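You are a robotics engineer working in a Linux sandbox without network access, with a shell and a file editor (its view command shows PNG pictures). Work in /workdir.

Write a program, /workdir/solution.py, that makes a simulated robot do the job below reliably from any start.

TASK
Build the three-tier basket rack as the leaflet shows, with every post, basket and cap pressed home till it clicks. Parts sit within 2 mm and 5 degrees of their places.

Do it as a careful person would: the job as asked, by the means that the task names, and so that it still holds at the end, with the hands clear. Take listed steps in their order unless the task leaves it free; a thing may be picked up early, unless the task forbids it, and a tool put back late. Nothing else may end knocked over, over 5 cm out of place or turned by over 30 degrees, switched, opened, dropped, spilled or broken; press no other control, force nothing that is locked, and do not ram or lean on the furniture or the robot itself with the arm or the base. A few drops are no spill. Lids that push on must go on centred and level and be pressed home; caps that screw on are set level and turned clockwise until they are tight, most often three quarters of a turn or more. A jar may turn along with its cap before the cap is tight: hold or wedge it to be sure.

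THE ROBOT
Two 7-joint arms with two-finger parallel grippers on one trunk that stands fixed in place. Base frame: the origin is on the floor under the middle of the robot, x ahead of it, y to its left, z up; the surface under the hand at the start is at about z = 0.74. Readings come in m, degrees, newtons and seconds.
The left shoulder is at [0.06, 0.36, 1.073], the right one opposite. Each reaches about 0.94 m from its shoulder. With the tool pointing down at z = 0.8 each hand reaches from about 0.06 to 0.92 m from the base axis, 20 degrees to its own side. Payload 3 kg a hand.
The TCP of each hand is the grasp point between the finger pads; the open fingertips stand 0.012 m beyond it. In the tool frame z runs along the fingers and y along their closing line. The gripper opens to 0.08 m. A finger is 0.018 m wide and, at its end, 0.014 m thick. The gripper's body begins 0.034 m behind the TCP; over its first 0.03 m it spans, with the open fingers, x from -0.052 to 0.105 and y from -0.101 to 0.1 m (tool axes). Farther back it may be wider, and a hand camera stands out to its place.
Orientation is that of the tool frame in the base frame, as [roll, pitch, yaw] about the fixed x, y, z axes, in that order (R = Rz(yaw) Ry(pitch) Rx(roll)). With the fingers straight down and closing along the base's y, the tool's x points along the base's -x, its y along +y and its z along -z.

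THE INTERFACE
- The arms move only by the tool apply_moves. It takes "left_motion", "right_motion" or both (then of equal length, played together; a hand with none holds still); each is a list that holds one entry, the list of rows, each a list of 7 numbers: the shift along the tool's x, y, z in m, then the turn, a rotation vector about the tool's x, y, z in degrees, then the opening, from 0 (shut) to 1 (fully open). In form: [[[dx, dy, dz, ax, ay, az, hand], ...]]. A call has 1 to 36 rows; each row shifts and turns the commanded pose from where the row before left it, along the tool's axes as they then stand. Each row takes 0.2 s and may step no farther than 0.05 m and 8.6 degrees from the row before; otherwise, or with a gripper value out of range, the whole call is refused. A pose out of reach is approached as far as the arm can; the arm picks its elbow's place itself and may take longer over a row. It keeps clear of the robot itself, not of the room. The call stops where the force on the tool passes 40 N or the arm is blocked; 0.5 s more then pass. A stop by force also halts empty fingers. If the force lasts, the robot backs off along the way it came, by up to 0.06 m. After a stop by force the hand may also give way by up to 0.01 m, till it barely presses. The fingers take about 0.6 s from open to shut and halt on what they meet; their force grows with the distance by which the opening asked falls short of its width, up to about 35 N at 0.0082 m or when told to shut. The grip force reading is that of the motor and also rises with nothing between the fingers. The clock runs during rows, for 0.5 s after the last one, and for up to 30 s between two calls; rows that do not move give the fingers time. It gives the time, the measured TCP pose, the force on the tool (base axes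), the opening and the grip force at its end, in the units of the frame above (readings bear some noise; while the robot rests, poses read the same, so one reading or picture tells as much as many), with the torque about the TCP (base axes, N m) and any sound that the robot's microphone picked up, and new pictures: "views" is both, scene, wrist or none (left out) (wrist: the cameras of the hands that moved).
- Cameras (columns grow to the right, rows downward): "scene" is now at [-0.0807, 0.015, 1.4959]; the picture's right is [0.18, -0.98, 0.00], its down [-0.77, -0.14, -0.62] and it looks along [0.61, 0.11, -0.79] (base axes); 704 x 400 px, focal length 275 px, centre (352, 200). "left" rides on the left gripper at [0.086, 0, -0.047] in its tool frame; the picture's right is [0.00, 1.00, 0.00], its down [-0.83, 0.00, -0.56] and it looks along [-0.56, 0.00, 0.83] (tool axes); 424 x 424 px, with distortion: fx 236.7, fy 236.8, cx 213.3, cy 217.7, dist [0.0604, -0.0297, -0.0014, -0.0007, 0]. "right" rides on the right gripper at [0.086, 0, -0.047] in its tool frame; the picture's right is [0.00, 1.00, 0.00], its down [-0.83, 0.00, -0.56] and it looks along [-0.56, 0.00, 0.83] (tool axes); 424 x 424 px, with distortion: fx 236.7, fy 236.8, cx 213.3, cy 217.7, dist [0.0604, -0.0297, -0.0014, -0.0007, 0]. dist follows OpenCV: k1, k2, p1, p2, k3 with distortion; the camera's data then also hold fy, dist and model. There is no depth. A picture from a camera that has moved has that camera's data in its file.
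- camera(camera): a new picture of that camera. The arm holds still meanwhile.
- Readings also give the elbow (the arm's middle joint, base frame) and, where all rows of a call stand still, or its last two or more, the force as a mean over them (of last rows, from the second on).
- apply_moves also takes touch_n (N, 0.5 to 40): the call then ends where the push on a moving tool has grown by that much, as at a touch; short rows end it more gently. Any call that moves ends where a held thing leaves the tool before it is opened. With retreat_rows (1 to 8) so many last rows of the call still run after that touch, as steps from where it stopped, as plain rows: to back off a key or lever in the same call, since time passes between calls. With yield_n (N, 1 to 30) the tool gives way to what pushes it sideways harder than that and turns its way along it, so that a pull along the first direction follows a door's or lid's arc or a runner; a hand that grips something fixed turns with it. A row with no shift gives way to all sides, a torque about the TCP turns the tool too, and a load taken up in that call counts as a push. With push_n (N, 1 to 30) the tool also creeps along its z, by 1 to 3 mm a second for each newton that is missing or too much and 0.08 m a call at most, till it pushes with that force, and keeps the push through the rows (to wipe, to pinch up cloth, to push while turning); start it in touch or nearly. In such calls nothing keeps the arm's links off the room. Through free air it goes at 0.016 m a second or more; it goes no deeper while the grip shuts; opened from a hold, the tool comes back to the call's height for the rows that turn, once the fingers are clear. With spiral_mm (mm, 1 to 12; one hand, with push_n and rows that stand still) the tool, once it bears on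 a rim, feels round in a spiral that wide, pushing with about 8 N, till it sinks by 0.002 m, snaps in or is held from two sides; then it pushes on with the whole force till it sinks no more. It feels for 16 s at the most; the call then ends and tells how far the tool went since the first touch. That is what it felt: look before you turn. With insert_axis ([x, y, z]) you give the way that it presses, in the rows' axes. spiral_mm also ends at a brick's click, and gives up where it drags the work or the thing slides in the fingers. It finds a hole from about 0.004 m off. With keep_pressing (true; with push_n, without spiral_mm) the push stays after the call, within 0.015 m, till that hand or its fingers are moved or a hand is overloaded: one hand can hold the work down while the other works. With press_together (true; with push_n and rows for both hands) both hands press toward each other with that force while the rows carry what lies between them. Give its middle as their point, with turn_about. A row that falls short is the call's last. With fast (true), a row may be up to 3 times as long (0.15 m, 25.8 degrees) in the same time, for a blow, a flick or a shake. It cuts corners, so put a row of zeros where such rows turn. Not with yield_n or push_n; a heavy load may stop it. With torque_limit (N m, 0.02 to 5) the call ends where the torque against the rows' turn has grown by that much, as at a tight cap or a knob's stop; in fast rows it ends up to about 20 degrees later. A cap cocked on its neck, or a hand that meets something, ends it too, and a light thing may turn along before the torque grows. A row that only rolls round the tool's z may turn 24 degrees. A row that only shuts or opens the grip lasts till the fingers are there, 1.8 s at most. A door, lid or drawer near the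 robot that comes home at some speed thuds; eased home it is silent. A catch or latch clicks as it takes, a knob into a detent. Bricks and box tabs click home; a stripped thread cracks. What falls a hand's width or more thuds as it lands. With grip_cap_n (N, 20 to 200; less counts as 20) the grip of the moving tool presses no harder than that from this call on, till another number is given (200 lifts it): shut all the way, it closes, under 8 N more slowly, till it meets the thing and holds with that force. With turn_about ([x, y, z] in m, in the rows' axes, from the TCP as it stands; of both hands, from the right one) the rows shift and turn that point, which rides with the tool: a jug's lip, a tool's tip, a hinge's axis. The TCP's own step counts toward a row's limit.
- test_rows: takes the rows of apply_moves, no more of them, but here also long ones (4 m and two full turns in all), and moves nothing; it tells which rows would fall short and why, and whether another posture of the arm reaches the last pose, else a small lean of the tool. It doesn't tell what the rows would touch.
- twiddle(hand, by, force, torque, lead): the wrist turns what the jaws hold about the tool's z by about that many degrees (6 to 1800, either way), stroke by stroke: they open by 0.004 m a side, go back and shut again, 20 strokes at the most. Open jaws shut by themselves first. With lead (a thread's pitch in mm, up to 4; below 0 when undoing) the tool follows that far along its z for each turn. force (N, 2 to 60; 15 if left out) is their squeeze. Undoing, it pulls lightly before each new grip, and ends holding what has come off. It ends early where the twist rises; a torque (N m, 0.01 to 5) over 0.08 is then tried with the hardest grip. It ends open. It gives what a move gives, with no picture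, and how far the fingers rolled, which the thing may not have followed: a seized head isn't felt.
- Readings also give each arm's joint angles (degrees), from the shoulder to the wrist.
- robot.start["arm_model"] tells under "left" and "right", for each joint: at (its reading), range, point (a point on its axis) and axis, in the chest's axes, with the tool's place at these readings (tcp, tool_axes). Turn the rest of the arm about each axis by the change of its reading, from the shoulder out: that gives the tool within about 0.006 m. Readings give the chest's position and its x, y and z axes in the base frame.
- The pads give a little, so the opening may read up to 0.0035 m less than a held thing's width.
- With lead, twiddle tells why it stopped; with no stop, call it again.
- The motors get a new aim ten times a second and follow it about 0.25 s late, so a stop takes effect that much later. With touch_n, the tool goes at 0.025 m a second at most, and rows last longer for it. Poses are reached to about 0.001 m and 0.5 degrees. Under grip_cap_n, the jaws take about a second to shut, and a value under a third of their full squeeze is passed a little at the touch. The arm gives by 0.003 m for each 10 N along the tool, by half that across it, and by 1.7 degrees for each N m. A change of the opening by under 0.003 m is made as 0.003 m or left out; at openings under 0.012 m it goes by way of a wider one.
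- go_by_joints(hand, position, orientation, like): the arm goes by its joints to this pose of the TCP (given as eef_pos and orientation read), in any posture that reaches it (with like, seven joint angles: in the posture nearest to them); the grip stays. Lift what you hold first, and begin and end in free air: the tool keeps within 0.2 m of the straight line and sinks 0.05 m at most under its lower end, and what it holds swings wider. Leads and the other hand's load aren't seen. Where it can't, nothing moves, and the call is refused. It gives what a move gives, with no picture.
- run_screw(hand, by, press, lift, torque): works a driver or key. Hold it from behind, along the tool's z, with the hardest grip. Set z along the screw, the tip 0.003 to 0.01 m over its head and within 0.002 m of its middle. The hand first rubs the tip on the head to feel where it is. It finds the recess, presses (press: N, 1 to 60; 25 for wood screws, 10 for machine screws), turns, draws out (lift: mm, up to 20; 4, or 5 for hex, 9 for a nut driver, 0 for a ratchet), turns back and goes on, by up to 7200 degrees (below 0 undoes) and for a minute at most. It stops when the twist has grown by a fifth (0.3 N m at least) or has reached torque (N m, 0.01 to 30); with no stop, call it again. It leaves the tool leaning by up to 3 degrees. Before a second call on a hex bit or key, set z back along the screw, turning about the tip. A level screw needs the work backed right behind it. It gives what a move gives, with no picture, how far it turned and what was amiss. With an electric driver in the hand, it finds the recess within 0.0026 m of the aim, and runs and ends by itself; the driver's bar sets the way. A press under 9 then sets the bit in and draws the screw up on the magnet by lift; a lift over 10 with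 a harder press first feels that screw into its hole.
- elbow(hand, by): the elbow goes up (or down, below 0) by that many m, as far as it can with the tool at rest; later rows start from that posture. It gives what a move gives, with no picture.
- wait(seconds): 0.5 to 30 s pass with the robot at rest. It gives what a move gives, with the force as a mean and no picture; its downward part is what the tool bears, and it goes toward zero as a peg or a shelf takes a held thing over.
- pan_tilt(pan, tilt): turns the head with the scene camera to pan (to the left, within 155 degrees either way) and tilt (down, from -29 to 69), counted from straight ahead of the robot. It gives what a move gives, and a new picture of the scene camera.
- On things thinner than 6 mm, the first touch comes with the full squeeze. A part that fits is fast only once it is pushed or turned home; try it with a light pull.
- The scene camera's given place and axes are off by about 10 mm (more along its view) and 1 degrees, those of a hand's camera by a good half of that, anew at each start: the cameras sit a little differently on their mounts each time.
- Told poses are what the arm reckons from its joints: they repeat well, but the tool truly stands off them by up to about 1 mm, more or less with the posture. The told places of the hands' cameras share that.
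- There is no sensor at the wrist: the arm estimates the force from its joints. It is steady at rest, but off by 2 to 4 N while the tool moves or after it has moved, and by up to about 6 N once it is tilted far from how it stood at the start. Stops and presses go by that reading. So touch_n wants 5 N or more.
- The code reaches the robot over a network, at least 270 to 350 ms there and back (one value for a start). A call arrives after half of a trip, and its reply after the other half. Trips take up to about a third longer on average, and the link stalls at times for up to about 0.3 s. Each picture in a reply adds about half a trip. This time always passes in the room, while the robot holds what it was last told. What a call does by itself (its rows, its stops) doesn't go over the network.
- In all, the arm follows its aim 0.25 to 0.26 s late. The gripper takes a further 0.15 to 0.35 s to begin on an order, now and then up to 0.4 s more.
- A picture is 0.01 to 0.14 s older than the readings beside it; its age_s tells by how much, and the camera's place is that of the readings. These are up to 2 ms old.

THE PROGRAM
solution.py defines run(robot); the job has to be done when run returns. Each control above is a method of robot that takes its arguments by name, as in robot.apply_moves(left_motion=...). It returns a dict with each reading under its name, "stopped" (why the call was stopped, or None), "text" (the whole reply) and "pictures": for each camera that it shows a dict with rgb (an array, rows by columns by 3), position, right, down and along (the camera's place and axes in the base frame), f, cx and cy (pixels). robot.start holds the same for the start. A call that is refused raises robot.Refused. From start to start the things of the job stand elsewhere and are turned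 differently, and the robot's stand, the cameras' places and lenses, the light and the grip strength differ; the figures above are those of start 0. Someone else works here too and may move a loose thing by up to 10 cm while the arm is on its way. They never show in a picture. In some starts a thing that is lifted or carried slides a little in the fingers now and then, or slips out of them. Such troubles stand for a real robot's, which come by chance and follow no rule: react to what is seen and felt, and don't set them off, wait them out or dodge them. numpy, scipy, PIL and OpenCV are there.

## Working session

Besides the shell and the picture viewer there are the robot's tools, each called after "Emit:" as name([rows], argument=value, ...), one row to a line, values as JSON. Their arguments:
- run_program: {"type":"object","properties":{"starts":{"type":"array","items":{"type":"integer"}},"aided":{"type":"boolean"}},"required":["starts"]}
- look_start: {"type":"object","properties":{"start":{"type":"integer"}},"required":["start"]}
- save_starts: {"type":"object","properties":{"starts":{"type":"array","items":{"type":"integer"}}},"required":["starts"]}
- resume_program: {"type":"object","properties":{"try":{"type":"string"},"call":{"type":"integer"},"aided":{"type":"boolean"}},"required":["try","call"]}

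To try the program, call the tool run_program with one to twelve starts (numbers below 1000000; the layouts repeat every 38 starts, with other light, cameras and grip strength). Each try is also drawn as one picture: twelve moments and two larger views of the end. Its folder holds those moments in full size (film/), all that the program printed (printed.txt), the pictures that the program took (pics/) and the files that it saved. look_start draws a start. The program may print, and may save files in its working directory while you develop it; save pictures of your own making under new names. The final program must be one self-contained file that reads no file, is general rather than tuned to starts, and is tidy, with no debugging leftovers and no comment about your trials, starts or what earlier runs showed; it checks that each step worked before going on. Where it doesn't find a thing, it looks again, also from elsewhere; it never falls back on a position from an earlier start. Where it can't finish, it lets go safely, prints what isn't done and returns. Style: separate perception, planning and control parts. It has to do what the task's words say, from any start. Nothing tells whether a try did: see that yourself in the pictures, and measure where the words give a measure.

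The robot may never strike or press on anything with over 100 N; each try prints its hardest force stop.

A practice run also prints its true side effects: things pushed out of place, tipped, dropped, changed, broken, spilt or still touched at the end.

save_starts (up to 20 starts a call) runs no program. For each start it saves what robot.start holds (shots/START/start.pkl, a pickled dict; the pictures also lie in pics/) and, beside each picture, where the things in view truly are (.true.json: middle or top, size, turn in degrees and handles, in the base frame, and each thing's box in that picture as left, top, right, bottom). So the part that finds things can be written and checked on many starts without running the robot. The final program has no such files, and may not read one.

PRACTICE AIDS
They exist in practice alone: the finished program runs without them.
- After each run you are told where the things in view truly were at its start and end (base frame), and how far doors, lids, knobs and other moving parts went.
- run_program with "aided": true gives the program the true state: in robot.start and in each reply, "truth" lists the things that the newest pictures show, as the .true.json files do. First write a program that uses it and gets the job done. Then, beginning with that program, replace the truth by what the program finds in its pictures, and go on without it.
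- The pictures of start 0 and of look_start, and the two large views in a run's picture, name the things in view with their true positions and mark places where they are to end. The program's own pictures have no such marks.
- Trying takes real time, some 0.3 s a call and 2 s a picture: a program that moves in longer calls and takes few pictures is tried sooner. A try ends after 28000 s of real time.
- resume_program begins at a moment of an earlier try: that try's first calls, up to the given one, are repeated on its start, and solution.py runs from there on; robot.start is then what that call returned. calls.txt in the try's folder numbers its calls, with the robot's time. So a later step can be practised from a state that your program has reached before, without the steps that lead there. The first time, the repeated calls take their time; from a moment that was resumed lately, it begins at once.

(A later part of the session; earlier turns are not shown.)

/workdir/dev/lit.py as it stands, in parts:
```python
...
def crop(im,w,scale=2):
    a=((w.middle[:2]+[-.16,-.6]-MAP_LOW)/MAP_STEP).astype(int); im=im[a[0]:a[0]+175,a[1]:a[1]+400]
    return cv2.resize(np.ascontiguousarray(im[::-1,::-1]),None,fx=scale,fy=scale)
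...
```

```bash
cd /workdir/dev; python3 - <<'EOF'
from PIL import Image
ims=[Image.open(f'/workdir/runs/046_start{s}/film.png').convert('RGB') for s in (287,292,302)]
W=Image.new('RGB',(1280,3*460))
for i,im in enumerate(ims): W.paste(im.crop((0,540,1280,1000)),(0,i*460))
W.save('/tmp/m1.png')
EOF
grep -v "TEXT \['stops so far\|elbow" /workdir/runs/046_start303/log.txt | awk '$1>400 && $1<1500' | cut -c1-135 | head -190
```

```text
  401    grip post 0.0162 [-0.4, -0.9, 1.9]
  402 fit post right
  408    STOP stopped in row 6 (right hand): the held thing left the tool; the commanded pose is now the measured one (620.2 -120.8 897
  408 TROUBLE the post slipped out of the fingers
  451    posts [0.06, 0.07, 0.69, 0.78, 0.22, 0.76, 0.69, 0.06, 0.19, 0.1]
  451    spots [0.99, 0.99, 0.98, 0.98, 0.98, 0.98, 0.89, 0.45, 0.45, 0.44, 0.44, 0.3]
  451    spots []
  451 survey {'post': 4, 'cap': 0, 'divider': 2, 'blue': 0, 'pink': 1, 'yellow': 1} table 0.7398 edge 0.549
  464    refined yellow (860.0 -260.0 749.8 | 0.0 0.0 108.2) (859.9 -256.4 750.5 | 0.7 -0.0 108.0)
  464    fallen fits post [(0.41, 3, -175), (0.33, 113, -31), (0.33, 112, -48), (0.35, 99, -10), (0.35, 67, 151), (0.33, 66, 137), (0.3
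  464    cap fits [(1.38, 1, 0.741), (1.13, 1, 0.7405), (1.93, 1, 0.7409), (1.3, 180, 0.7651), (1.53, 65, 0.7484), (1.33, 64, 0.7476), 
  464    spot [ 0.783 -0.483  0.74 ] ('cap', '(781.7 -480.7 740.9 | -0.3 -0.5 0.0)')
  475    fallen fits post [(0.4, 97, -19), (0.44, 98, -17), (0.48, 101, 1), (0.44, 102, -9), (0.34, 80, 162), (0.44, 84, 165), (0.4, 80
  475    cap fits [(1.31, 1, 0.7415), (1.12, 1, 0.7409), (1.77, 1, 0.7413), (1.09, 180, 0.7651), (1.43, 63, 0.748), (1.28, 65, 0.7479),
  475    spot [ 0.588 -0.333  0.74 ] ('cap', '(586.4 -330.3 741.3 | -0.5 -0.2 0.0)')
  487    fallen fits post [(1.44, 90, 18), (1.44, 90, 18), (1.45, 90, 18), (1.44, 89, 18), (1.29, 91, -162), (1.29, 91, -162), (1.3, 91
  487    cap fits [(0.72, 0, 0.74), (0.67, 0, 0.7394), (0.76, 0, 0.7401), (0.64, 180, 0.7637), (0.87, 92, 0.7522), (0.88, 69, 0.7481), 
  487    spot [ 0.69  -0.162  0.74 ] ('post', '(637.9 -178.4 750.3 | 89.9 -0.0 108.1)')
  498    off 0 2.8 0.5 (728.0 494.3 841.8 | 180.0 0.0 120.0) [0.7, 40.6, -14.0, 95.5, 12.8, 45.0, -79.1]
  502    refined pink (865.6 309.3 749.8 | 0.0 0.0 133.9) (864.6 311.4 751.4 | 0.5 -0.2 134.1)
  502    cap fits [(1.37, 1, 0.7407), (1.11, 1, 0.74), (1.96, 1, 0.7403), (1.31, 179, 0.7655), (1.48, 66, 0.7483), (1.26, 66, 0.7475), 
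  502    spot [0.738 0.477 0.74 ] ('cap', '(734.8 479.6 740.3 | -0.3 -0.4 0.0)')
  510    cap fits [(1.49, 1, 0.7401), (0.57, 0, 0.7398), (1.53, 0, 0.739), (1.8, 180, 0.7641), (1.18, 134, 0.7598), (1.15, 71, 0.7483),
  510    spot [0.657 0.483 0.74 ] ('cap', '(656.0 483.6 764.1 | -179.9 -0.1 -0.0)')
  510 stock {'post': 5, 'cap': 4, 'divider': 2, 'blue': 0, 'pink': 1, 'yellow': 1}
  510 pick post (637.9 -178.4 750.3 | 89.9 -0.0 108.1)
  510    grasp right set down 23.46 [38.  0.  0.] 0.158
  527    follow [(0.79, array([-0.    , -0.0003, -0.0007])), (0.82, array([ 0.0004, -0.0012,  0.0002]))]
  527    locate post (637.9 -178.4 750.3 | 89.9 -0.0 108.1) -> (637.8 -178.7 749.6 | 89.6 -0.0 108.3)
  533    STOP stopped in row 1 (right hand): the force on the tool passed its limit at 40 N (the readings are from after the stop); the
  533    grip post 0.0 [1.2, -0.7, 4.4]
  535 TROUBLE the fingers missed the post
  560    off 6 2.3 0.5 (599.8 303.6 1119.6 | 180.0 -0.1 179.9) [11.8, -3.1, -5.6, 115.1, -0.3, 67.8, 6.6]
  578    posts [0.07, 0.07, 0.71, 0.67, 0.1, 0.7, 0.67, 0.14, 0.31, 0.24, 0.14, 0.11]
  578    spots [0.99, 0.99, 0.98, 0.95, 0.87, 0.59, 0.56, 0.53, 0.43, 0.38, 0.38, 0.35, 0.34, 0.33]
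  578    spots [0.34, 0.32]
  578 survey {'post': 4, 'cap': 0, 'divider': 2, 'blue': 0, 'pink': 1, 'yellow': 1} table 0.7398 edge 0.549
  591    fallen fits post [(0.43, 3, -173), (0.36, 100, -11), (0.32, 112, -32), (0.33, 111, -48), (0.35, 81, 168), (0.33, 66, 150), (0.
  591    cap fits [(1.35, 1, 0.7413), (1.07, 1, 0.7406), (1.92, 1, 0.7415), (1.26, 180, 0.7652), (1.51, 65, 0.7483), (1.36, 64, 0.7477)
  591    spot [ 0.783 -0.483  0.74 ] ('cap', '(781.3 -480.6 741.5 | -0.3 -0.5 0.0)')
  606    refined pink (865.9 308.6 749.8 | 0.0 0.0 134.3) (864.8 310.8 750.9 | 0.4 -0.2 134.3)
  606    fallen fits post [(0.32, 112, -48), (0.41, 111, -18), (0.31, 112, -34), (0.3, 92, -41), (0.3, 65, 135), (0.31, 68, 162), (0.28
  606    cap fits [(1.32, 1, 0.7409), (0.98, 0, 0.7397), (1.98, 0, 0.7404), (1.4, 180, 0.7657), (1.36, 66, 0.7475), (1.52, 65, 0.7477),
  606    spot [0.735 0.477 0.74 ] ('cap', '(734.8 479.5 740.4 | -0.1 -0.3 0.0)')
  627    fallen fits post [(1.6, 90, 36), (1.6, 90, 36), (1.59, 90, 36), (1.59, 90, 36), (1.46, 91, -144), (1.46, 91, -143), (1.45, 91,
  627    cap fits [(0.62, 0, 0.7399), (0.21, 0, 0.7396), (0.66, 0, 0.7396), (0.54, 180, 0.7635), (0.55, 91, 0.7521), (0.71, 90, 0.7517)
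  627    spot [ 0.669 -0.159  0.74 ] ('post', '(638.4 -182.5 750.1 | 90.0 -0.0 126.4)')
  639    cap fits [(1.13, 1, 0.7416), (0.93, 0, 0.7413), (1.7, 1, 0.7417), (1.03, 180, 0.7648), (1.21, 67, 0.7486), (1.2, 65, 0.7481), 
  639    spot [ 0.585 -0.33   0.74 ] ('cap', '(586.8 -330.5 741.7 | -0.4 -0.6 0.0)')
  651    cap fits [(1.51, 1, 0.74), (0.59, 0, 0.7399), (1.48, 0, 0.7392), (1.78, 180, 0.764), (1.12, 71, 0.7481), (1.18, 135, 0.7602), 
  651    spot [0.657 0.483 0.74 ] ('cap', '(656.1 483.5 764.0 | -179.6 0.0 0.0)')
  651 stock {'post': 5, 'cap': 4, 'divider': 2, 'blue': 0, 'pink': 1, 'yellow': 1}
  651 pick post (638.4 -182.5 750.1 | 90.0 -0.0 126.4)
  651    grasp right set down 25.97 [36.  0.  0.] 0.159
  667    follow [(0.9, array([ 0.0006,  0.0001, -0.0001])), (0.83, array([ 0.0003, -0.0003,  0.0005]))]
  667    locate post (638.4 -182.5 750.1 | 90.0 -0.0 126.4) -> (638.9 -182.4 750.0 | 90.7 -0.0 126.6)
  673    heard thud
  673    grip post 0.0 [-2.2, -1.5, 10.8]
  676 TROUBLE the fingers missed the post
  718    posts [0.05, 0.06, 0.74, 0.73, 0.17, 0.72, 0.62, 0.07, 0.25, 0.17]
  718    spots [0.99, 0.98, 0.98, 0.98, 0.98, 0.92, 0.53, 0.47, 0.43, 0.42, 0.34, 0.33, 0.3, 0.3]
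  718    spots []
  718 survey {'post': 4, 'cap': 0, 'divider': 2, 'blue': 0, 'pink': 1, 'yellow': 1} table 0.7398 edge 0.549
  732    refined yellow (860.8 -262.0 749.8 | 0.0 0.0 108.9) (859.9 -258.5 751.0 | 0.8 -0.1 108.9)
  732    fallen fits post [(0.48, 3, 178), (0.32, 111, -32), (0.34, 112, -48), (0.33, 113, -10), (0.32, 66, 150), (0.34, 65, 136), (0.3
  732    cap fits [(1.36, 1, 0.7411), (1.11, 1, 0.7405), (1.95, 0, 0.7412), (1.28, 180, 0.7653), (1.52, 65, 0.7484), (1.36, 66, 0.748),
  732    spot [ 0.783 -0.483  0.74 ] ('cap', '(781.4 -480.6 741.2 | -0.3 -0.4 0.0)')
  741    fallen fits post [(1.76, 90, 36), (1.76, 90, 36), (1.76, 90, 36), (1.76, 91, 36), (1.62, 90, -144), (1.63, 90, -144), (1.63, 9
  741    cap fits [(0.72, 0, 0.7482), (0.11, 0, 0.7491), (0.68, 0, 0.7487), (0.53, 180, 0.7725), (0.73, 0, 0.7404), (0.34, 1, 0.7391), 
  741    spot [ 0.657 -0.168  0.74 ] ('post', '(638.2 -182.8 750.8 | 90.6 0.0 125.8)')
  752    cap fits [(1.27, 1, 0.742), (1.07, 1, 0.7411), (1.79, 1, 0.7419), (1.1, 180, 0.7651), (1.22, 65, 0.7482), (1.39, 66, 0.7492), 
  752    spot [ 0.588 -0.333  0.74 ] ('cap', '(586.4 -330.2 741.9 | -0.5 -0.4 0.0)')
  766    refined pink (864.6 309.0 749.8 | 0.0 0.0 134.4) (864.9 310.9 751.2 | 0.4 -0.3 134.2)
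  766    cap fits [(1.33, 1, 0.7405), (1.09, 1, 0.74), (1.96, 1, 0.7405), (1.26, 179, 0.7653), (1.48, 66, 0.7484), (1.26, 66, 0.7477), 
  766    spot [0.738 0.477 0.74 ] ('cap', '(734.8 479.6 740.5 | -0.4 -0.4 0.0)')
  778    cap fits [(1.49, 1, 0.7403), (0.6, 0, 0.7399), (1.5, 0, 0.7392), (1.77, 180, 0.7641), (1.17, 137, 0.7606), (1.13, 71, 0.748), 
  778    spot [0.657 0.483 0.74 ] ('cap', '(656.0 483.6 764.1 | -179.9 -0.0 -0.0)')
  778 stock {'post': 5, 'cap': 4, 'divider': 2, 'blue': 0, 'pink': 1, 'yellow': 1}
  778 pick post (638.2 -182.8 750.8 | 90.6 0.0 125.8)
  778    grasp right set down 23.19 [ 36. -18.   0.] 0.215
  793    follow [(0.83, array([ 0.0001, -0.0001, -0.0003])), (0.85, array([ 0.0001, -0.0001, -0.0003]))]
  793    locate post (638.2 -182.8 750.8 | 90.6 0.0 125.8) -> (638.3 -182.9 750.5 | 90.6 0.0 125.8)
  793    grasp right set down 29.76 [36.  0.  0.] 0.159
  796    follow [(0.89, array([ 0.0011,  0.0007, -0.0004])), (0.79, array([ 0.0004, -0.0001,  0.0012]))]
  796    locate post (638.3 -182.9 750.5 | 90.6 0.0 125.8) -> (639.4 -182.2 750.2 | 90.8 0.0 125.8)
  803    STOP stopped in row 1 (right hand): the force on the tool passed its limit at 40 N (the readings are from after the stop); the
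  803    grip post 0.0 [0.2, 1.1, 6.1]
  805 TROUBLE the fingers missed the post
  849    posts [0.06, 0.07, 0.71, 0.78, 0.22, 0.57, 0.45, 0.05, 0.22, 0.1]
  849    spots [0.99, 0.99, 0.98, 0.97, 0.9, 0.51, 0.4]
  849    spots []
  849 survey {'post': 4, 'cap': 0, 'divider': 2, 'blue': 0, 'pink': 1, 'yellow': 1} table 0.7398 edge 0.549
  863    refined yellow (861.4 -264.6 749.8 | 0.0 0.0 109.7) (860.0 -260.8 750.9 | 0.8 -0.1 109.8)
  863    fallen fits post [(0.54, 3, 154), (0.39, 111, -50), (0.33, 112, -33), (0.3, 103, -66), (0.34, 65, 135), (0.33, 66, 150), (0.34
  863    cap fits [(1.37, 1, 0.7412), (1.05, 1, 0.7405), (1.96, 1, 0.7413), (1.31, 180, 0.7655), (1.52, 65, 0.7485), (1.37, 65, 0.7478)
  863    spot [ 0.783 -0.483  0.74 ] ('cap', '(781.5 -480.7 741.3 | -0.4 -0.8 0.0)')
  873    fallen fits post [(0.36, 99, -19), (0.43, 88, -31), (0.43, 100, 1), (0.44, 100, -7), (0.33, 79, 162), (0.46, 94, 148), (0.43, 
  873    cap fits [(1.31, 1, 0.7415), (1.16, 1, 0.7409), (1.81, 1, 0.7415), (1.1, 179, 0.7651), (1.22, 133, 0.7603), (1.42, 64, 0.7479)
  873    spot [ 0.588 -0.333  0.74 ] ('cap', '(586.4 -330.3 741.5 | -0.6 -0.5 0.0)')
  882    fallen fits post [(1.49, 90, 32), (1.49, 91, 32), (1.48, 90, 32), (1.49, 91, 32), (1.37, 91, -148), (1.37, 89, -148), (1.32, 9
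  882    cap fits [(0.75, 1, 0.7399), (0.65, 0, 0.7391), (0.78, 0, 0.7401), (0.68, 180, 0.7633), (0.87, 89, 0.7519), (0.93, 70, 0.7479)
  882    spot [ 0.699 -0.156  0.74 ] ('post', '(644.8 -191.0 750.8 | 90.7 0.4 122.0)')
  898    refined pink (865.5 308.9 749.8 | 0.0 0.0 134.4) (865.2 311.0 751.4 | 0.4 -0.3 134.1)
  898    cap fits [(1.3, 1, 0.7407), (1.11, 1, 0.7398), (1.93, 0, 0.7403), (1.27, 179, 0.7654), (1.48, 66, 0.7483), (1.33, 68, 0.748), 
  898    spot [0.735 0.477 0.74 ] ('cap', '(734.9 479.6 740.3 | -0.3 -0.4 0.0)')
  907    cap fits [(1.5, 1, 0.7403), (0.59, 0, 0.7399), (1.48, 0, 0.7394), (1.8, 180, 0.7642), (1.17, 135, 0.76), (1.12, 71, 0.7481), (
  907    spot [0.657 0.483 0.74 ] ('cap', '(655.9 483.6 764.2 | -179.9 -0.1 -0.0)')
  907 stock {'post': 5, 'cap': 4, 'divider': 2, 'blue': 0, 'pink': 1, 'yellow': 1}
  907 pick post (707.0 -354.0 748.8 | 0.0 0.0 0.0)
  907    grasp right fit 0.5 [-30.   0.   0.] 0.144
  919    locate post (707.0 -354.0 748.8 | 0.0 0.0 0.0) -> (709.6 -359.0 748.8 | -0.1 -0.1 0.0)
  925    grip post 0.0162 [-0.5, -1.1, 1.0]
  927 fit post right
  930    slide -1.5
  930    held 0.81 (0.2 0.0 76.1 | 180.0 -0.0 180.0) -> (-1.5 0.4 76.1 | -179.9 0.4 -180.0)
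  930    rack (681.6 -9.5 748.8 | 0.0 0.0 90.9)
  935    poke (-0.0 0.4 11.4 | 0.1 0.2 -0.2) [-0.5, -0.8, 1.6]
  941    poke (0.3 -1.0 1.0 | 0.1 0.2 0.3) [0.0, -1.3, 2.1]
  943    heard snap
  943    press 20 (620.4 -116.2 857.5 | -180.0 -0.2 -159.8) 0.0162
  946 pick pink (865.2 311.0 751.4 | 0.4 -0.3 134.1)
  946    grasp left fit 0.07 [-46.   0. -12.] 0.046
  957    locate pink (865.2 311.0 751.4 | 0.4 -0.3 134.1) -> (865.7 312.4 750.6 | 0.6 -0.2 134.3)
  962    locate pink (865.7 312.4 750.6 | 0.6 -0.2 134.3) -> (866.6 312.5 750.7 | 0.6 0.1 134.2)
  964    grip pink 0.0141 [0.4, 0.5, 0.4]
  966 fit pink left
  972    peek 0.283 0.033 0.03 [0.152 0.002 0.158]
  972    held (-0.7 60.9 42.9 | -168.8 -0.5 0.0)
  972    rack (679.1 -13.5 750.1 | 0.0 0.0 90.1)
  979    poke (-0.6 -0.4 10.3 | 0.0 0.3 -0.3) [0.1, 0.4, 0.1]
  988    poke (-0.2 -0.7 6.5 | -0.2 0.5 -0.1) [-0.2, -0.3, -1.1]
  997    rack (678.0 -13.6 839.4 | 0.0 0.0 90.1)
 1005    heard snap
 1005    press 24 (680.6 -13.9 851.2 | -179.8 0.4 179.9) 0.0
 1006 pick post (703.0 -294.0 748.8 | 0.0 0.0 0.0)
 1006    grasp right fit -0.06 [0. 0. 0.] 0.145
 1020    locate post (703.0 -294.0 748.8 | 0.0 0.0 0.0) -> (707.4 -299.4 748.8 | 0.3 -0.0 -0.0)
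 1027    grip post 0.0162 [-1.3, -1.8, 1.4]
 1028 fit post right
 1032    slide -0.5
 1032    held 0.98 (1.2 0.0 76.4 | 180.0 -0.1 180.0) -> (0.5 0.6 76.3 | -179.8 -0.6 180.0)
 1032    rack (678.3 -12.6 838.4 | 0.0 0.0 90.5)
 1038    poke (1.0 -0.3 1.7 | 0.3 0.0 0.3) [-0.4, -1.2, 1.1]
 1041    heard snap
 1041    press 20 (743.7 -117.0 946.5 | -179.9 0.7 -159.6) 0.0162
 1045 pick post (690.0 333.0 748.8 | 0.0 0.0 0.0)
 1045    grasp left fit 0.44 [-45.   0.   0.] 0.161
 1048    off 7 2.4 0.5 (593.2 -278.6 1058.3 | -179.9 0.3 -169.2) [-8.3, -0.7, 16.8, 121.8, 0.1, 58.1, -2.2]
 1055    locate post (690.0 333.0 748.8 | 0.0 0.0 0.0) -> (690.2 335.1 748.8 | -0.2 -0.0 0.0)
 1061    grip post 0.0163 [0.6, -1.3, -0.1]
 1063 fit post left
 1068    slide 0.0
 1068    held 0.89 (0.3 0.0 75.3 | 180.0 0.1 180.0) -> (-0.8 0.6 75.3 | 179.3 -0.0 180.0)
 1068    rack (678.3 -15.2 838.8 | 0.0 0.0 89.9)
 1074    poke (0.5 -0.4 11.6 | -0.2 -0.1 -0.1) [0.8, -0.6, 1.2]
 1080    poke (-0.3 0.5 1.2 | 0.3 0.1 -0.1) [0.7, -0.1, 0.5]
 1082    heard snap
 1082    press 20 (741.0 88.0 945.1 | 179.4 0.1 160.4) 0.0162
 1086 pick post (690.0 393.0 748.8 | 0.0 0.0 0.0)
 1086    grasp left fit 0.06 [0. 0. 0.] 0.161
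 1092    locate post (690.0 393.0 748.8 | 0.0 0.0 0.0) -> (689.8 395.0 748.8 | -0.2 -0.1 0.0)
 1098    grip post 0.0162 [0.0, 0.2, 0.6]
 1100 fit post left
 1105    heard thud
 1105    STOP stopped in row 4 (left hand): the held thing left the tool; the commanded pose is now the measured one (629.2 136.9 986.4
 1105 TROUBLE the post slipped out of the fingers
 1135    off 0 2.0 0.2 (804.0 -436.1 1119.8 | 180.0 0.0 180.0) [-8.2, 43.1, 4.8, 47.6, -3.3, 89.5, -4.7]
 1144    posts [0.08, 0.07, 0.08, 0.16, 0.08, 0.05, 0.06, 0.12, 0.27, 0.29, 0.22, 0.21, 0.34]
 1144    spots [0.99, 0.99, 0.99, 0.98, 0.97, 0.95, 0.84, 0.3]
 1144    spots []
 1144 survey {'post': 0, 'cap': 0, 'divider': 2, 'blue': 0, 'pink': 0, 'yellow': 1} table 0.7398 edge 0.549
 1154    refined yellow (860.3 -263.1 749.8 | 0.0 0.0 109.7) (860.1 -260.6 751.0 | 0.8 -0.1 109.8)
 1154    fallen fits post [(0.5, 4, -169), (0.33, 112, -48), (0.35, 112, -11), (0.33, 113, -31), (0.34, 65, 137), (0.31, 67, 169), (0.3
 1154    cap fits [(1.39, 1, 0.7411), (1.11, 1, 0.7406), (1.93, 0, 0.7413), (1.32, 180, 0.7653), (1.51, 65, 0.7485), (1.33, 66, 0.7479)
 1154    spot [ 0.783 -0.483  0.74 ] ('cap', '(781.4 -480.4 741.3 | -0.2 -0.4 0.0)')
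 1172    fallen fits post [(0.33, 112, -26), (0.35, 111, -55), (0.37, 82, -6), (0.5, 3, -178), (0.31, 66, 153), (0.31, 67, 130), (0.34,
 1172    cap fits [(1.4, 1, 0.7406), (1.15, 1, 0.74), (1.99, 0, 0.7406), (1.38, 179, 0.7653), (1.52, 64, 0.748), (1.38, 66, 0.7475), (1
 1172    spot [0.735 0.48  0.74 ] ('cap', '(734.3 479.6 740.6 | -0.1 -0.5 0.0)')
 1191    fallen fits post [(1.55, 89, 31), (1.54, 90, 32), (1.57, 89, 31), (1.56, 90, 32), (1.41, 92, -149), (1.42, 91, -149), (1.44, 9
 1191    cap fits [(0.61, 0, 0.7486), (0.22, 0, 0.7486), (0.62, 0, 0.749), (0.46, 180, 0.773), (0.61, 0, 0.7399), (0.32, 0, 0.7397), (0
 1191    spot [ 0.66 -0.18  0.74] ('post', '(644.1 -190.3 749.7 | 89.2 0.0 121.3)')
 1206    fallen fits post [(0.49, 98, -9), (0.46, 99, 1), (0.35, 112, -29), (0.37, 113, -31), (0.46, 87, 166), (0.44, 81, -179), (0.38,
 1206    cap fits [(1.31, 1, 0.7416), (1.07, 1, 0.7408), (1.8, 1, 0.7415), (1.14, 180, 0.7649), (1.35, 65, 0.7482), (1.29, 65, 0.7479),
 1206    spot [ 0.585 -0.33   0.74 ] ('cap', '(586.4 -330.5 741.5 | -0.6 -0.4 0.0)')
 1221    fallen fits post [(1.75, 49, -91), (1.78, 48, -91), (1.8, 48, -91), (1.79, 48, -91), (1.51, 132, 90), (1.5, 131, 90), (1.07, 1
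 1221    cap fits [(0.58, 0, 0.74), (0.55, 0, 0.7397), (0.59, 0, 0.7397), (0.45, 180, 0.7639), (0.7, 69, 0.7477), (0.63, 88, 0.7514), (
 1221    spot [0.642 0.132 0.74 ] ('post', '(639.4 167.1 745.6 | 48.2 -2.9 1.6)')
 1231    cap fits [(1.52, 1, 0.7403), (0.62, 0, 0.7398), (1.5, 0, 0.7394), (1.78, 180, 0.7643), (1.09, 71, 0.7482), (1.03, 73, 0.7483),
 1231    spot [0.657 0.483 0.74 ] ('cap', '(655.8 483.6 764.3 | -179.9 0.0 0.0)')
 1231 stock {'post': 2, 'cap': 4, 'divider': 2, 'blue': 0, 'pink': 0, 'yellow': 1}
```

View /tmp/m1.png

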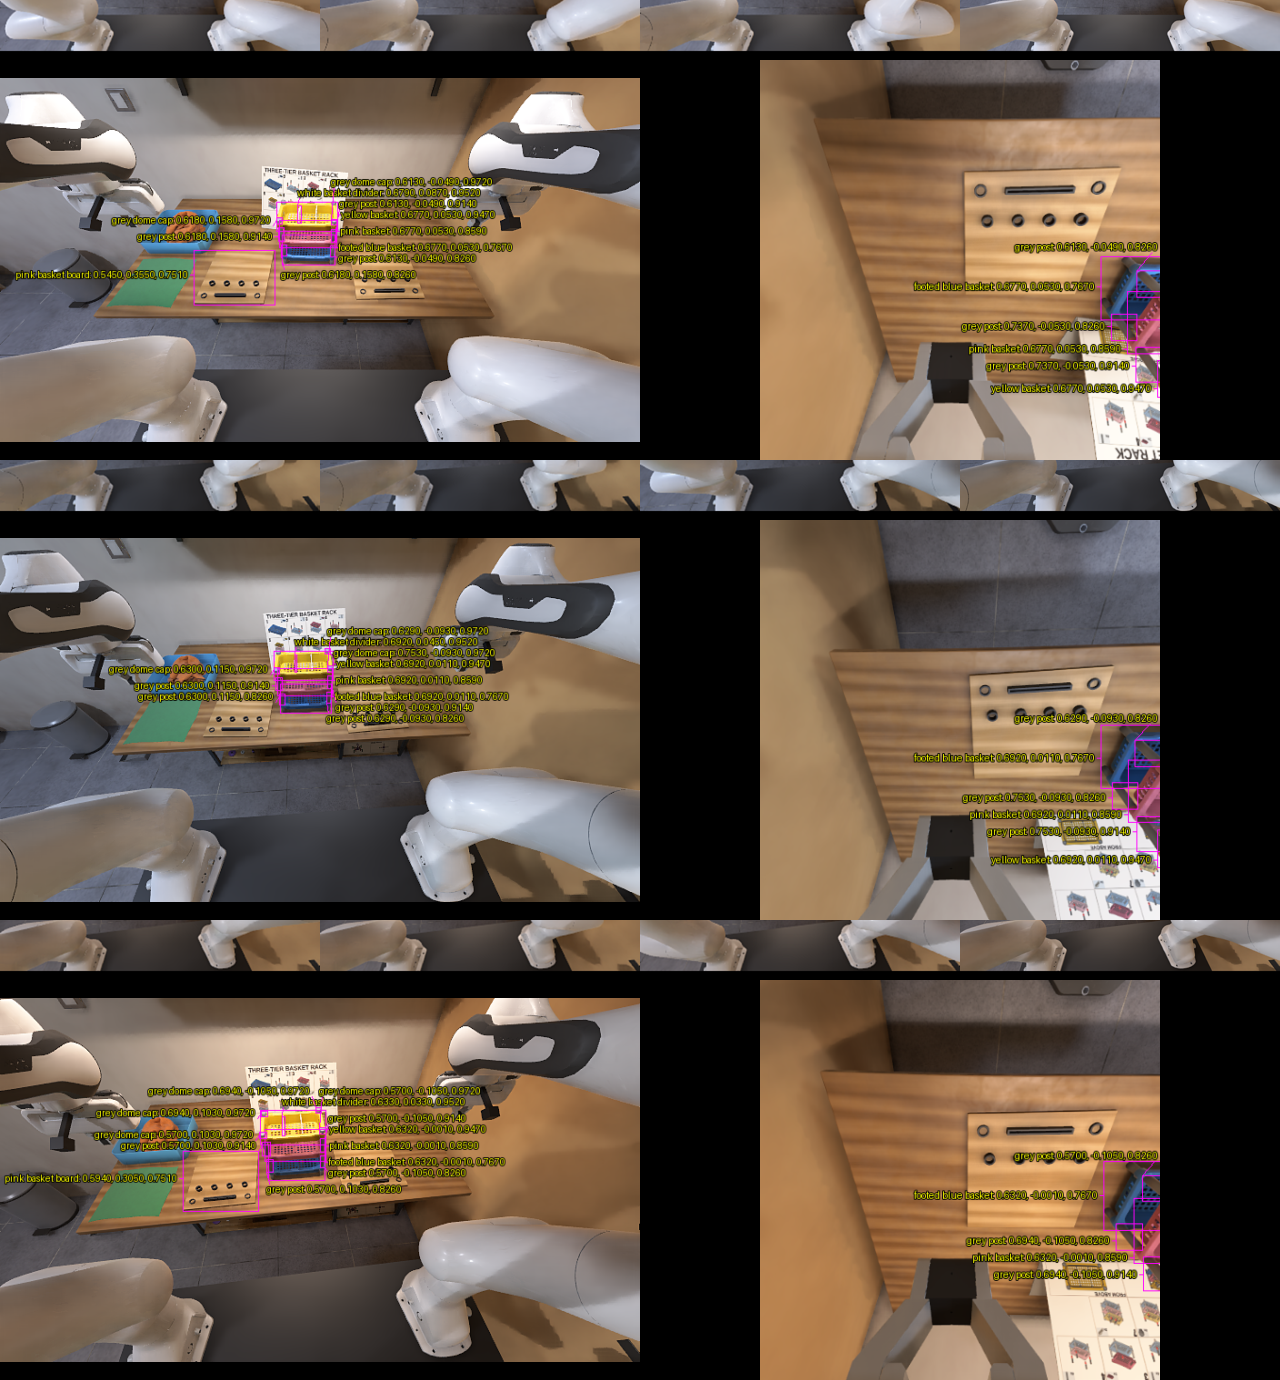

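```bash
cd /workdir/dev; cat > endpics.py <<'EOF'
import sys,glob
from PIL import Image, ImageDraw
ds=sorted(glob.glob(f'/workdir/runs/{sys.argv[1]}_start*'))
if len(sys.argv)>2: ds=[d for d in ds if d.split('start')[-1] in sys.argv[2:]]
n=len(ds); c=min(n,4); W=Image.new('RGB',(424*c,424*((n+c-1)//c)))
for i,d in enumerate(ds):
    fs=sorted(glob.glob(d+'/pics/*.png'),key=lambda f:int(f.split('/')[-1].split('_')[0]))
    im=Image.open(fs[-2]).convert('RGB').resize((424,424)); ImageDraw.Draw(im).text((4,4),d.split('/')[-1],fill='red')
    W.paste(im,(424*(i%c),424*(i//c)))
W.save('/tmp/m1.png')
EOF
python3 endpics.py 046 287 292 302; grep -v "TEXT \['stops so far\|elbow\|fits" /workdir/runs/046_start287/log.txt | awk '$1>700' | cut -c1-135 | head -120
```

```text
  701    poke (0.4 -0.3 2.5 | 0.3 0.1 -0.1) [1.0, -0.6, 1.1]
  703    heard snap
  703    press 20 (744.1 143.7 983.7 | 179.9 -0.5 160.5) 0.0202
  707 pick cap (415.7 -93.7 740.3 | -0.1 -1.1 0.0)
  707    grasp right fit 0.01 [0. 0. 0.] 0.185
  719    follow [(0.92, array([ 0.0001, -0.    ,  0.    ])), (0.62, array([-0.0001, -0.    , -0.    ])), (0.83, array([ 0.0001, -0.0001
  719    locate cap (415.7 -93.7 740.3 | -0.1 -1.1 0.0) -> (415.8 -93.7 740.3 | -0.1 -1.2 0.0)
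  726    grip cap 0.0202 [0.7, -0.4, -0.2]
  728 fit cap right
  734    slide 1.0
  734    held 0.92 (-0.9 0.0 22.7 | 180.0 1.5 180.0) -> (-2.3 -0.8 22.7 | 180.0 1.7 180.0)
  734    rack (680.7 39.6 927.4 | 0.0 0.0 90.8)
  740    poke (0.4 0.0 10.6 | 0.1 -0.1 0.2) [0.4, -1.2, -0.1]
  745    poke (-0.5 -0.6 2.7 | -0.3 -0.1 -0.4) [0.1, -1.0, 0.8]
  748    heard snap
  748    press 20 (745.4 -64.2 982.6 | 180.0 -1.3 -159.9) 0.0202
  752 pick cap (409.2 466.9 749.3 | 0.0 -0.7 -0.0)
  752    grasp left fit 0.74 [0. 0. 0.] 0.107
  762    follow [(0.92, array([0.0002, 0.0001, 0.    ])), (0.48, array([-0.0061,  0.0007, -0.    ])), (0.87, array([0.0002, 0.0001, 0. 
  762    locate cap (409.2 466.9 749.3 | 0.0 -0.7 -0.0) -> (409.4 467.1 749.3 | -0.0 -0.8 -0.0)
  769    grip cap 0.0202 [0.6, -1.0, -0.4]
  771 fit cap left
  777    slide -0.0
  777    held 0.98 (-0.4 0.0 24.0 | 180.0 0.8 180.0) -> (-0.6 0.2 24.0 | -180.0 0.8 -180.0)
  777    rack (679.7 46.3 925.6 | 0.0 0.0 91.0)
  784    poke (-0.3 -0.7 2.8 | -0.4 0.2 0.0) [-0.3, -1.7, -0.2]
  786    heard snap
  786    press 20 (615.1 149.6 984.9 | -179.6 -0.9 160.8) 0.0202
  790 pick cap (352.2 -362.2 751.3 | 90.8 70.0 83.5)
  790    grasp right set down 19.0 [-7.  0.  0.] 0.063
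  800    follow [(0.79, array([ 0.    , -0.0005,  0.0004])), (0.82, array([ 0.    , -0.0008,  0.0005]))]
  800    locate cap (352.2 -362.2 751.3 | 90.8 70.0 83.5) -> (352.2 -362.7 751.7 | 91.0 70.0 84.0)
  807    grip cap 0.0202 [-1.8, 0.7, -0.4]
  809    slide 1.0
  809    held 0.98 (17.3 0.0 2.4 | 0.0 -89.5 0.0) -> (16.7 -1.1 2.4 | -0.3 -89.2 0.3)
  809 put aside right (648.0 -270.0 759.2 | 90.0 90.0 90.0) [ 0. -1.  0.]
  820    down at (-0.3 0.0 -1.2 | 0.1 -0.1 0.2)
  834    spot [ 0.66  -0.27   0.748] ('cap', '(648.2 -273.9 759.7 | -1.1 88.8 1.1)')
  834 pick cap (648.2 -273.9 759.7 | -1.1 88.8 1.1)
  834    grasp right set down 11.98 [-178.  -24.   -0.] 0.063
  848    follow [(0.89, array([-0.002 ,  0.0012, -0.0002])), (0.84, array([-0.0001,  0.001 ,  0.0005]))]
  848    locate cap (648.2 -273.9 759.7 | -1.1 88.8 1.1) -> (646.2 -272.7 759.4 | -0.9 88.7 1.1)
  855    grip cap 0.0202 [-0.5, -2.2, -0.5]
  857    slide -2.0
  857    held 0.91 (-13.4 0.0 13.0 | 180.0 64.7 180.0) -> (-18.1 -1.9 13.0 | 177.9 64.3 178.1)
  857 put aside right (617.8 -298.5 750.3 | -0.6 -15.3 30.8) [30. 49.  0.]
  872    down at (-4.1 0.1 4.0 | -0.0 0.2 0.5)
  888    spot [ 0.615 -0.3    0.748] ('cap', '(615.0 -297.7 749.5 | -0.5 -0.8 0.0)')
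  888 pick cap (615.0 -297.7 749.5 | -0.5 -0.8 0.0)
  888    grasp right fit 0.06 [0. 0. 0.] 0.226
  891    follow [(0.8, array([ 0.0005, -0.0002, -0.0001])), (0.71, array([ 0.0002, -0.0002,  0.    ])), (0.84, array([ 0.0002, -0.0005,
  891    locate cap (615.0 -297.7 749.5 | -0.5 -0.8 0.0) -> (615.5 -297.9 749.4 | -0.5 -1.0 0.0)
  898    grip cap 0.0 [0.0, -0.8, -0.5]
  900 TROUBLE the fingers missed the cap
  944    posts [0.04, 0.06, 0.16, 0.18, 0.17, 0.12, 0.05, 0.05, 0.31]
  944    spots [0.98]
  944    spots []
  944 survey {'post': 0, 'cap': 0, 'divider': 2, 'blue': 0, 'pink': 0, 'yellow': 0} table 0.7395 edge 0.348
  950    off 0 2.2 0.5 (572.0 -318.7 850.5 | 180.0 0.0 120.0) [-0.2, 16.4, 4.6, 134.7, -2.9, 28.5, 66.6]
  954    spot [ 0.582 -0.336  0.748] ('cap', '(580.7 -338.0 749.2 | -0.6 -0.9 0.0)')
  954 stock {'post': 0, 'cap': 1, 'divider': 2, 'blue': 0, 'pink': 0, 'yellow': 0}
  954 pick cap (580.7 -338.0 749.2 | -0.6 -0.9 0.0)
  954    grasp right fit 0.06 [0. 0. 0.] 0.258
  957    follow [(0.77, array([ 0.0007,  0.0001, -0.0001])), (0.67, array([0.    , 0.0004, 0.0001])), (0.84, array([ 0.0004, -0.0002,  
  957    locate cap (580.7 -338.0 749.2 | -0.6 -0.9 0.0) -> (581.4 -337.9 749.2 | -0.7 -1.1 0.0)
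  964    grip cap 0.0202 [-1.4, -0.1, -1.1]
  966 fit cap right
  971    heard thud
  971    STOP stopped in row 5 (right hand): the held thing left the tool; the commanded pose is now the measured one (612.9 -105.5 102
  971 TROUBLE the cap slipped out of the fingers
 1007    off 0 2.1 0.3 (429.5 -63.5 1119.5 | 180.0 -10.0 180.0) [5.1, -11.1, 29.2, 120.7, 11.2, 77.5, 30.5]
 1010    posts [0.05, 0.09, 0.06, 0.08, 0.1, 0.06, 0.06, 0.08, 0.32, 0.2]
 1010    spots [0.98]
 1010    spots []
 1010 survey {'post': 0, 'cap': 0, 'divider': 2, 'blue': 0, 'pink': 0, 'yellow': 0} table 0.7395 edge 0.348
 1024    spot [ 0.612 -0.12   0.739] ('cap', '(610.3 -119.9 739.7 | -0.2 -0.5 0.0)')
 1024 stock {'post': 0, 'cap': 1, 'divider': 2, 'blue': 0, 'pink': 0, 'yellow': 0}
 1024 pick cap (610.3 -119.9 739.7 | -0.2 -0.5 0.0)
 1024    grasp right set down 14.79 [ 75. -18.  -0.] 0.212
 1029    follow [(0.62, array([ 0.0009,  0.0022, -0.0002])), (0.86, array([0.0008, 0.0015, 0.0001])), (0.92, array([0.0007, 0.0006, 0.0
 1029    locate cap (610.3 -119.9 739.7 | -0.2 -0.5 0.0) -> (611.0 -119.3 739.9 | -0.2 -0.6 0.0)
 1035    grip cap 0.0202 [2.0, -1.2, -1.8]
 1037    slide -2.0
 1037    held 0.59 (6.4 0.0 22.3 | 180.0 -18.0 180.0) -> (4.7 0.1 22.3 | -180.0 -17.9 180.0)
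 1037 put aside right (675.0 -270.0 748.5 | 0.0 -0.0 30.0) [ 30. -18.   0.]
 1044    STOP stopped in row 7 (right hand): the held thing left the tool; the commanded pose is now the measured one (673.9 -271.4 794
 1044 TROUBLE the cap slipped out of the fingers
 1062    off 0 2.2 0.2 (399.5 126.5 1119.5 | 180.0 -10.0 180.0) [7.2, -21.7, 22.0, 130.8, 12.8, 78.8, 23.8]
 1084    posts [0.06, 0.06, 0.15, 0.18, 0.15, 0.08, 0.04, 0.05, 0.3, 0.18]
 1084    spots [0.98, 0.31]
 1084    spots []
 1084 survey {'post': 0, 'cap': 0, 'divider': 2, 'blue': 0, 'pink': 0, 'yellow': 0} table 0.7395 edge 0.348
 1098    spot [ 0.657 -0.183  0.748] ('cap', '(658.3 -173.9 756.1 | 67.5 7.7 2.4)')
 1098 stock {'post': 0, 'cap': 1, 'divider': 2, 'blue': 0, 'pink': 0, 'yellow': 0}
 1098 pick cap (658.3 -173.9 756.1 | 67.5 7.7 2.4)
 1098    grasp right set down 10.37 [ 96. -18.  -0.] 0.166
 1102    follow [(0.63, array([ 0.0002,  0.0009, -0.0004])), (0.91, array([ 0.0003, -0.    , -0.0001]))]
 1102    locate cap (658.3 -173.9 756.1 | 67.5 7.7 2.4) -> (658.6 -173.9 756.0 | 67.6 7.7 2.3)
 1108    grip cap 0.0202 [-0.3, -1.0, 0.1]
 1110    slide 2.0
 1110    held 1.0 (-12.4 0.0 14.7 | 180.0 49.7 180.0) -> (-12.5 -0.4 14.7 | -180.0 50.0 -180.0)
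 1110 put aside right (675.1 -330.2 748.6 | 0.0 -1.0 -60.0) [-60.  49.  -0.]
 1124    down at (0.5 -0.5 0.0 | -0.2 0.1 0.0)
 1128 pick cap (674.5 -330.1 748.7 | 0.1 -0.9 -60.2)
 1128    grasp right fit 0.06 [0. 0. 0.] 0.17
 1134    follow [(0.77, array([0.001 , 0.0007, 0.    ])), (0.76, array([0.0012, 0.0006, 0.    ])), (0.8, array([0.0008, 0.0004, 0.0001]
 1134    locate cap (674.5 -330.1 748.7 | 0.1 -0.9 -60.2) -> (675.6 -329.3 748.7 | 0.3 -0.8 -60.2)
 1141    grip cap 0.0202 [0.1, -0.9, 0.2]
 1142 fit cap right
 1148    slide 0.0
 1148    held 1.0 (-0.3 0.0 23.5 | 180.0 0.6 180.0) -> (-1.9 -0.5 23.5 | 180.0 0.8 180.0)
 1148    rack (677.3 47.5 926.9 | 0.0 0.0 91.2)
 1155    poke (0.3 -0.3 10.2 | -0.3 0.0 -0.2) [-0.2, -1.5, 0.0]
 1160    poke (-0.3 0.5 10.3 | 0.2 -0.1 -0.2) [-0.7, -0.8, 0.8]
 1164    poke (-0.6 -0.0 10.1 | 0.2 -0.1 0.3) [-0.4, -0.5, 0.9]
 1169    poke (0.6 0.6 10.5 | 0.2 -0.1 0.3) [-0.6, -0.2, 0.4]
 1173    poke (-0.5 -0.9 10.2 | 0.1 0.0 -0.3) [0.2, -0.2, 1.0]
 1179    poke (1.1 -1.0 1.9 | 0.1 0.0 -0.2) [0.5, -0.2, 1.3]
 1181    heard snap
 1181    press 20 (618.4 -58.4 982.9 | 179.9 -0.1 -159.5) 0.0202
```

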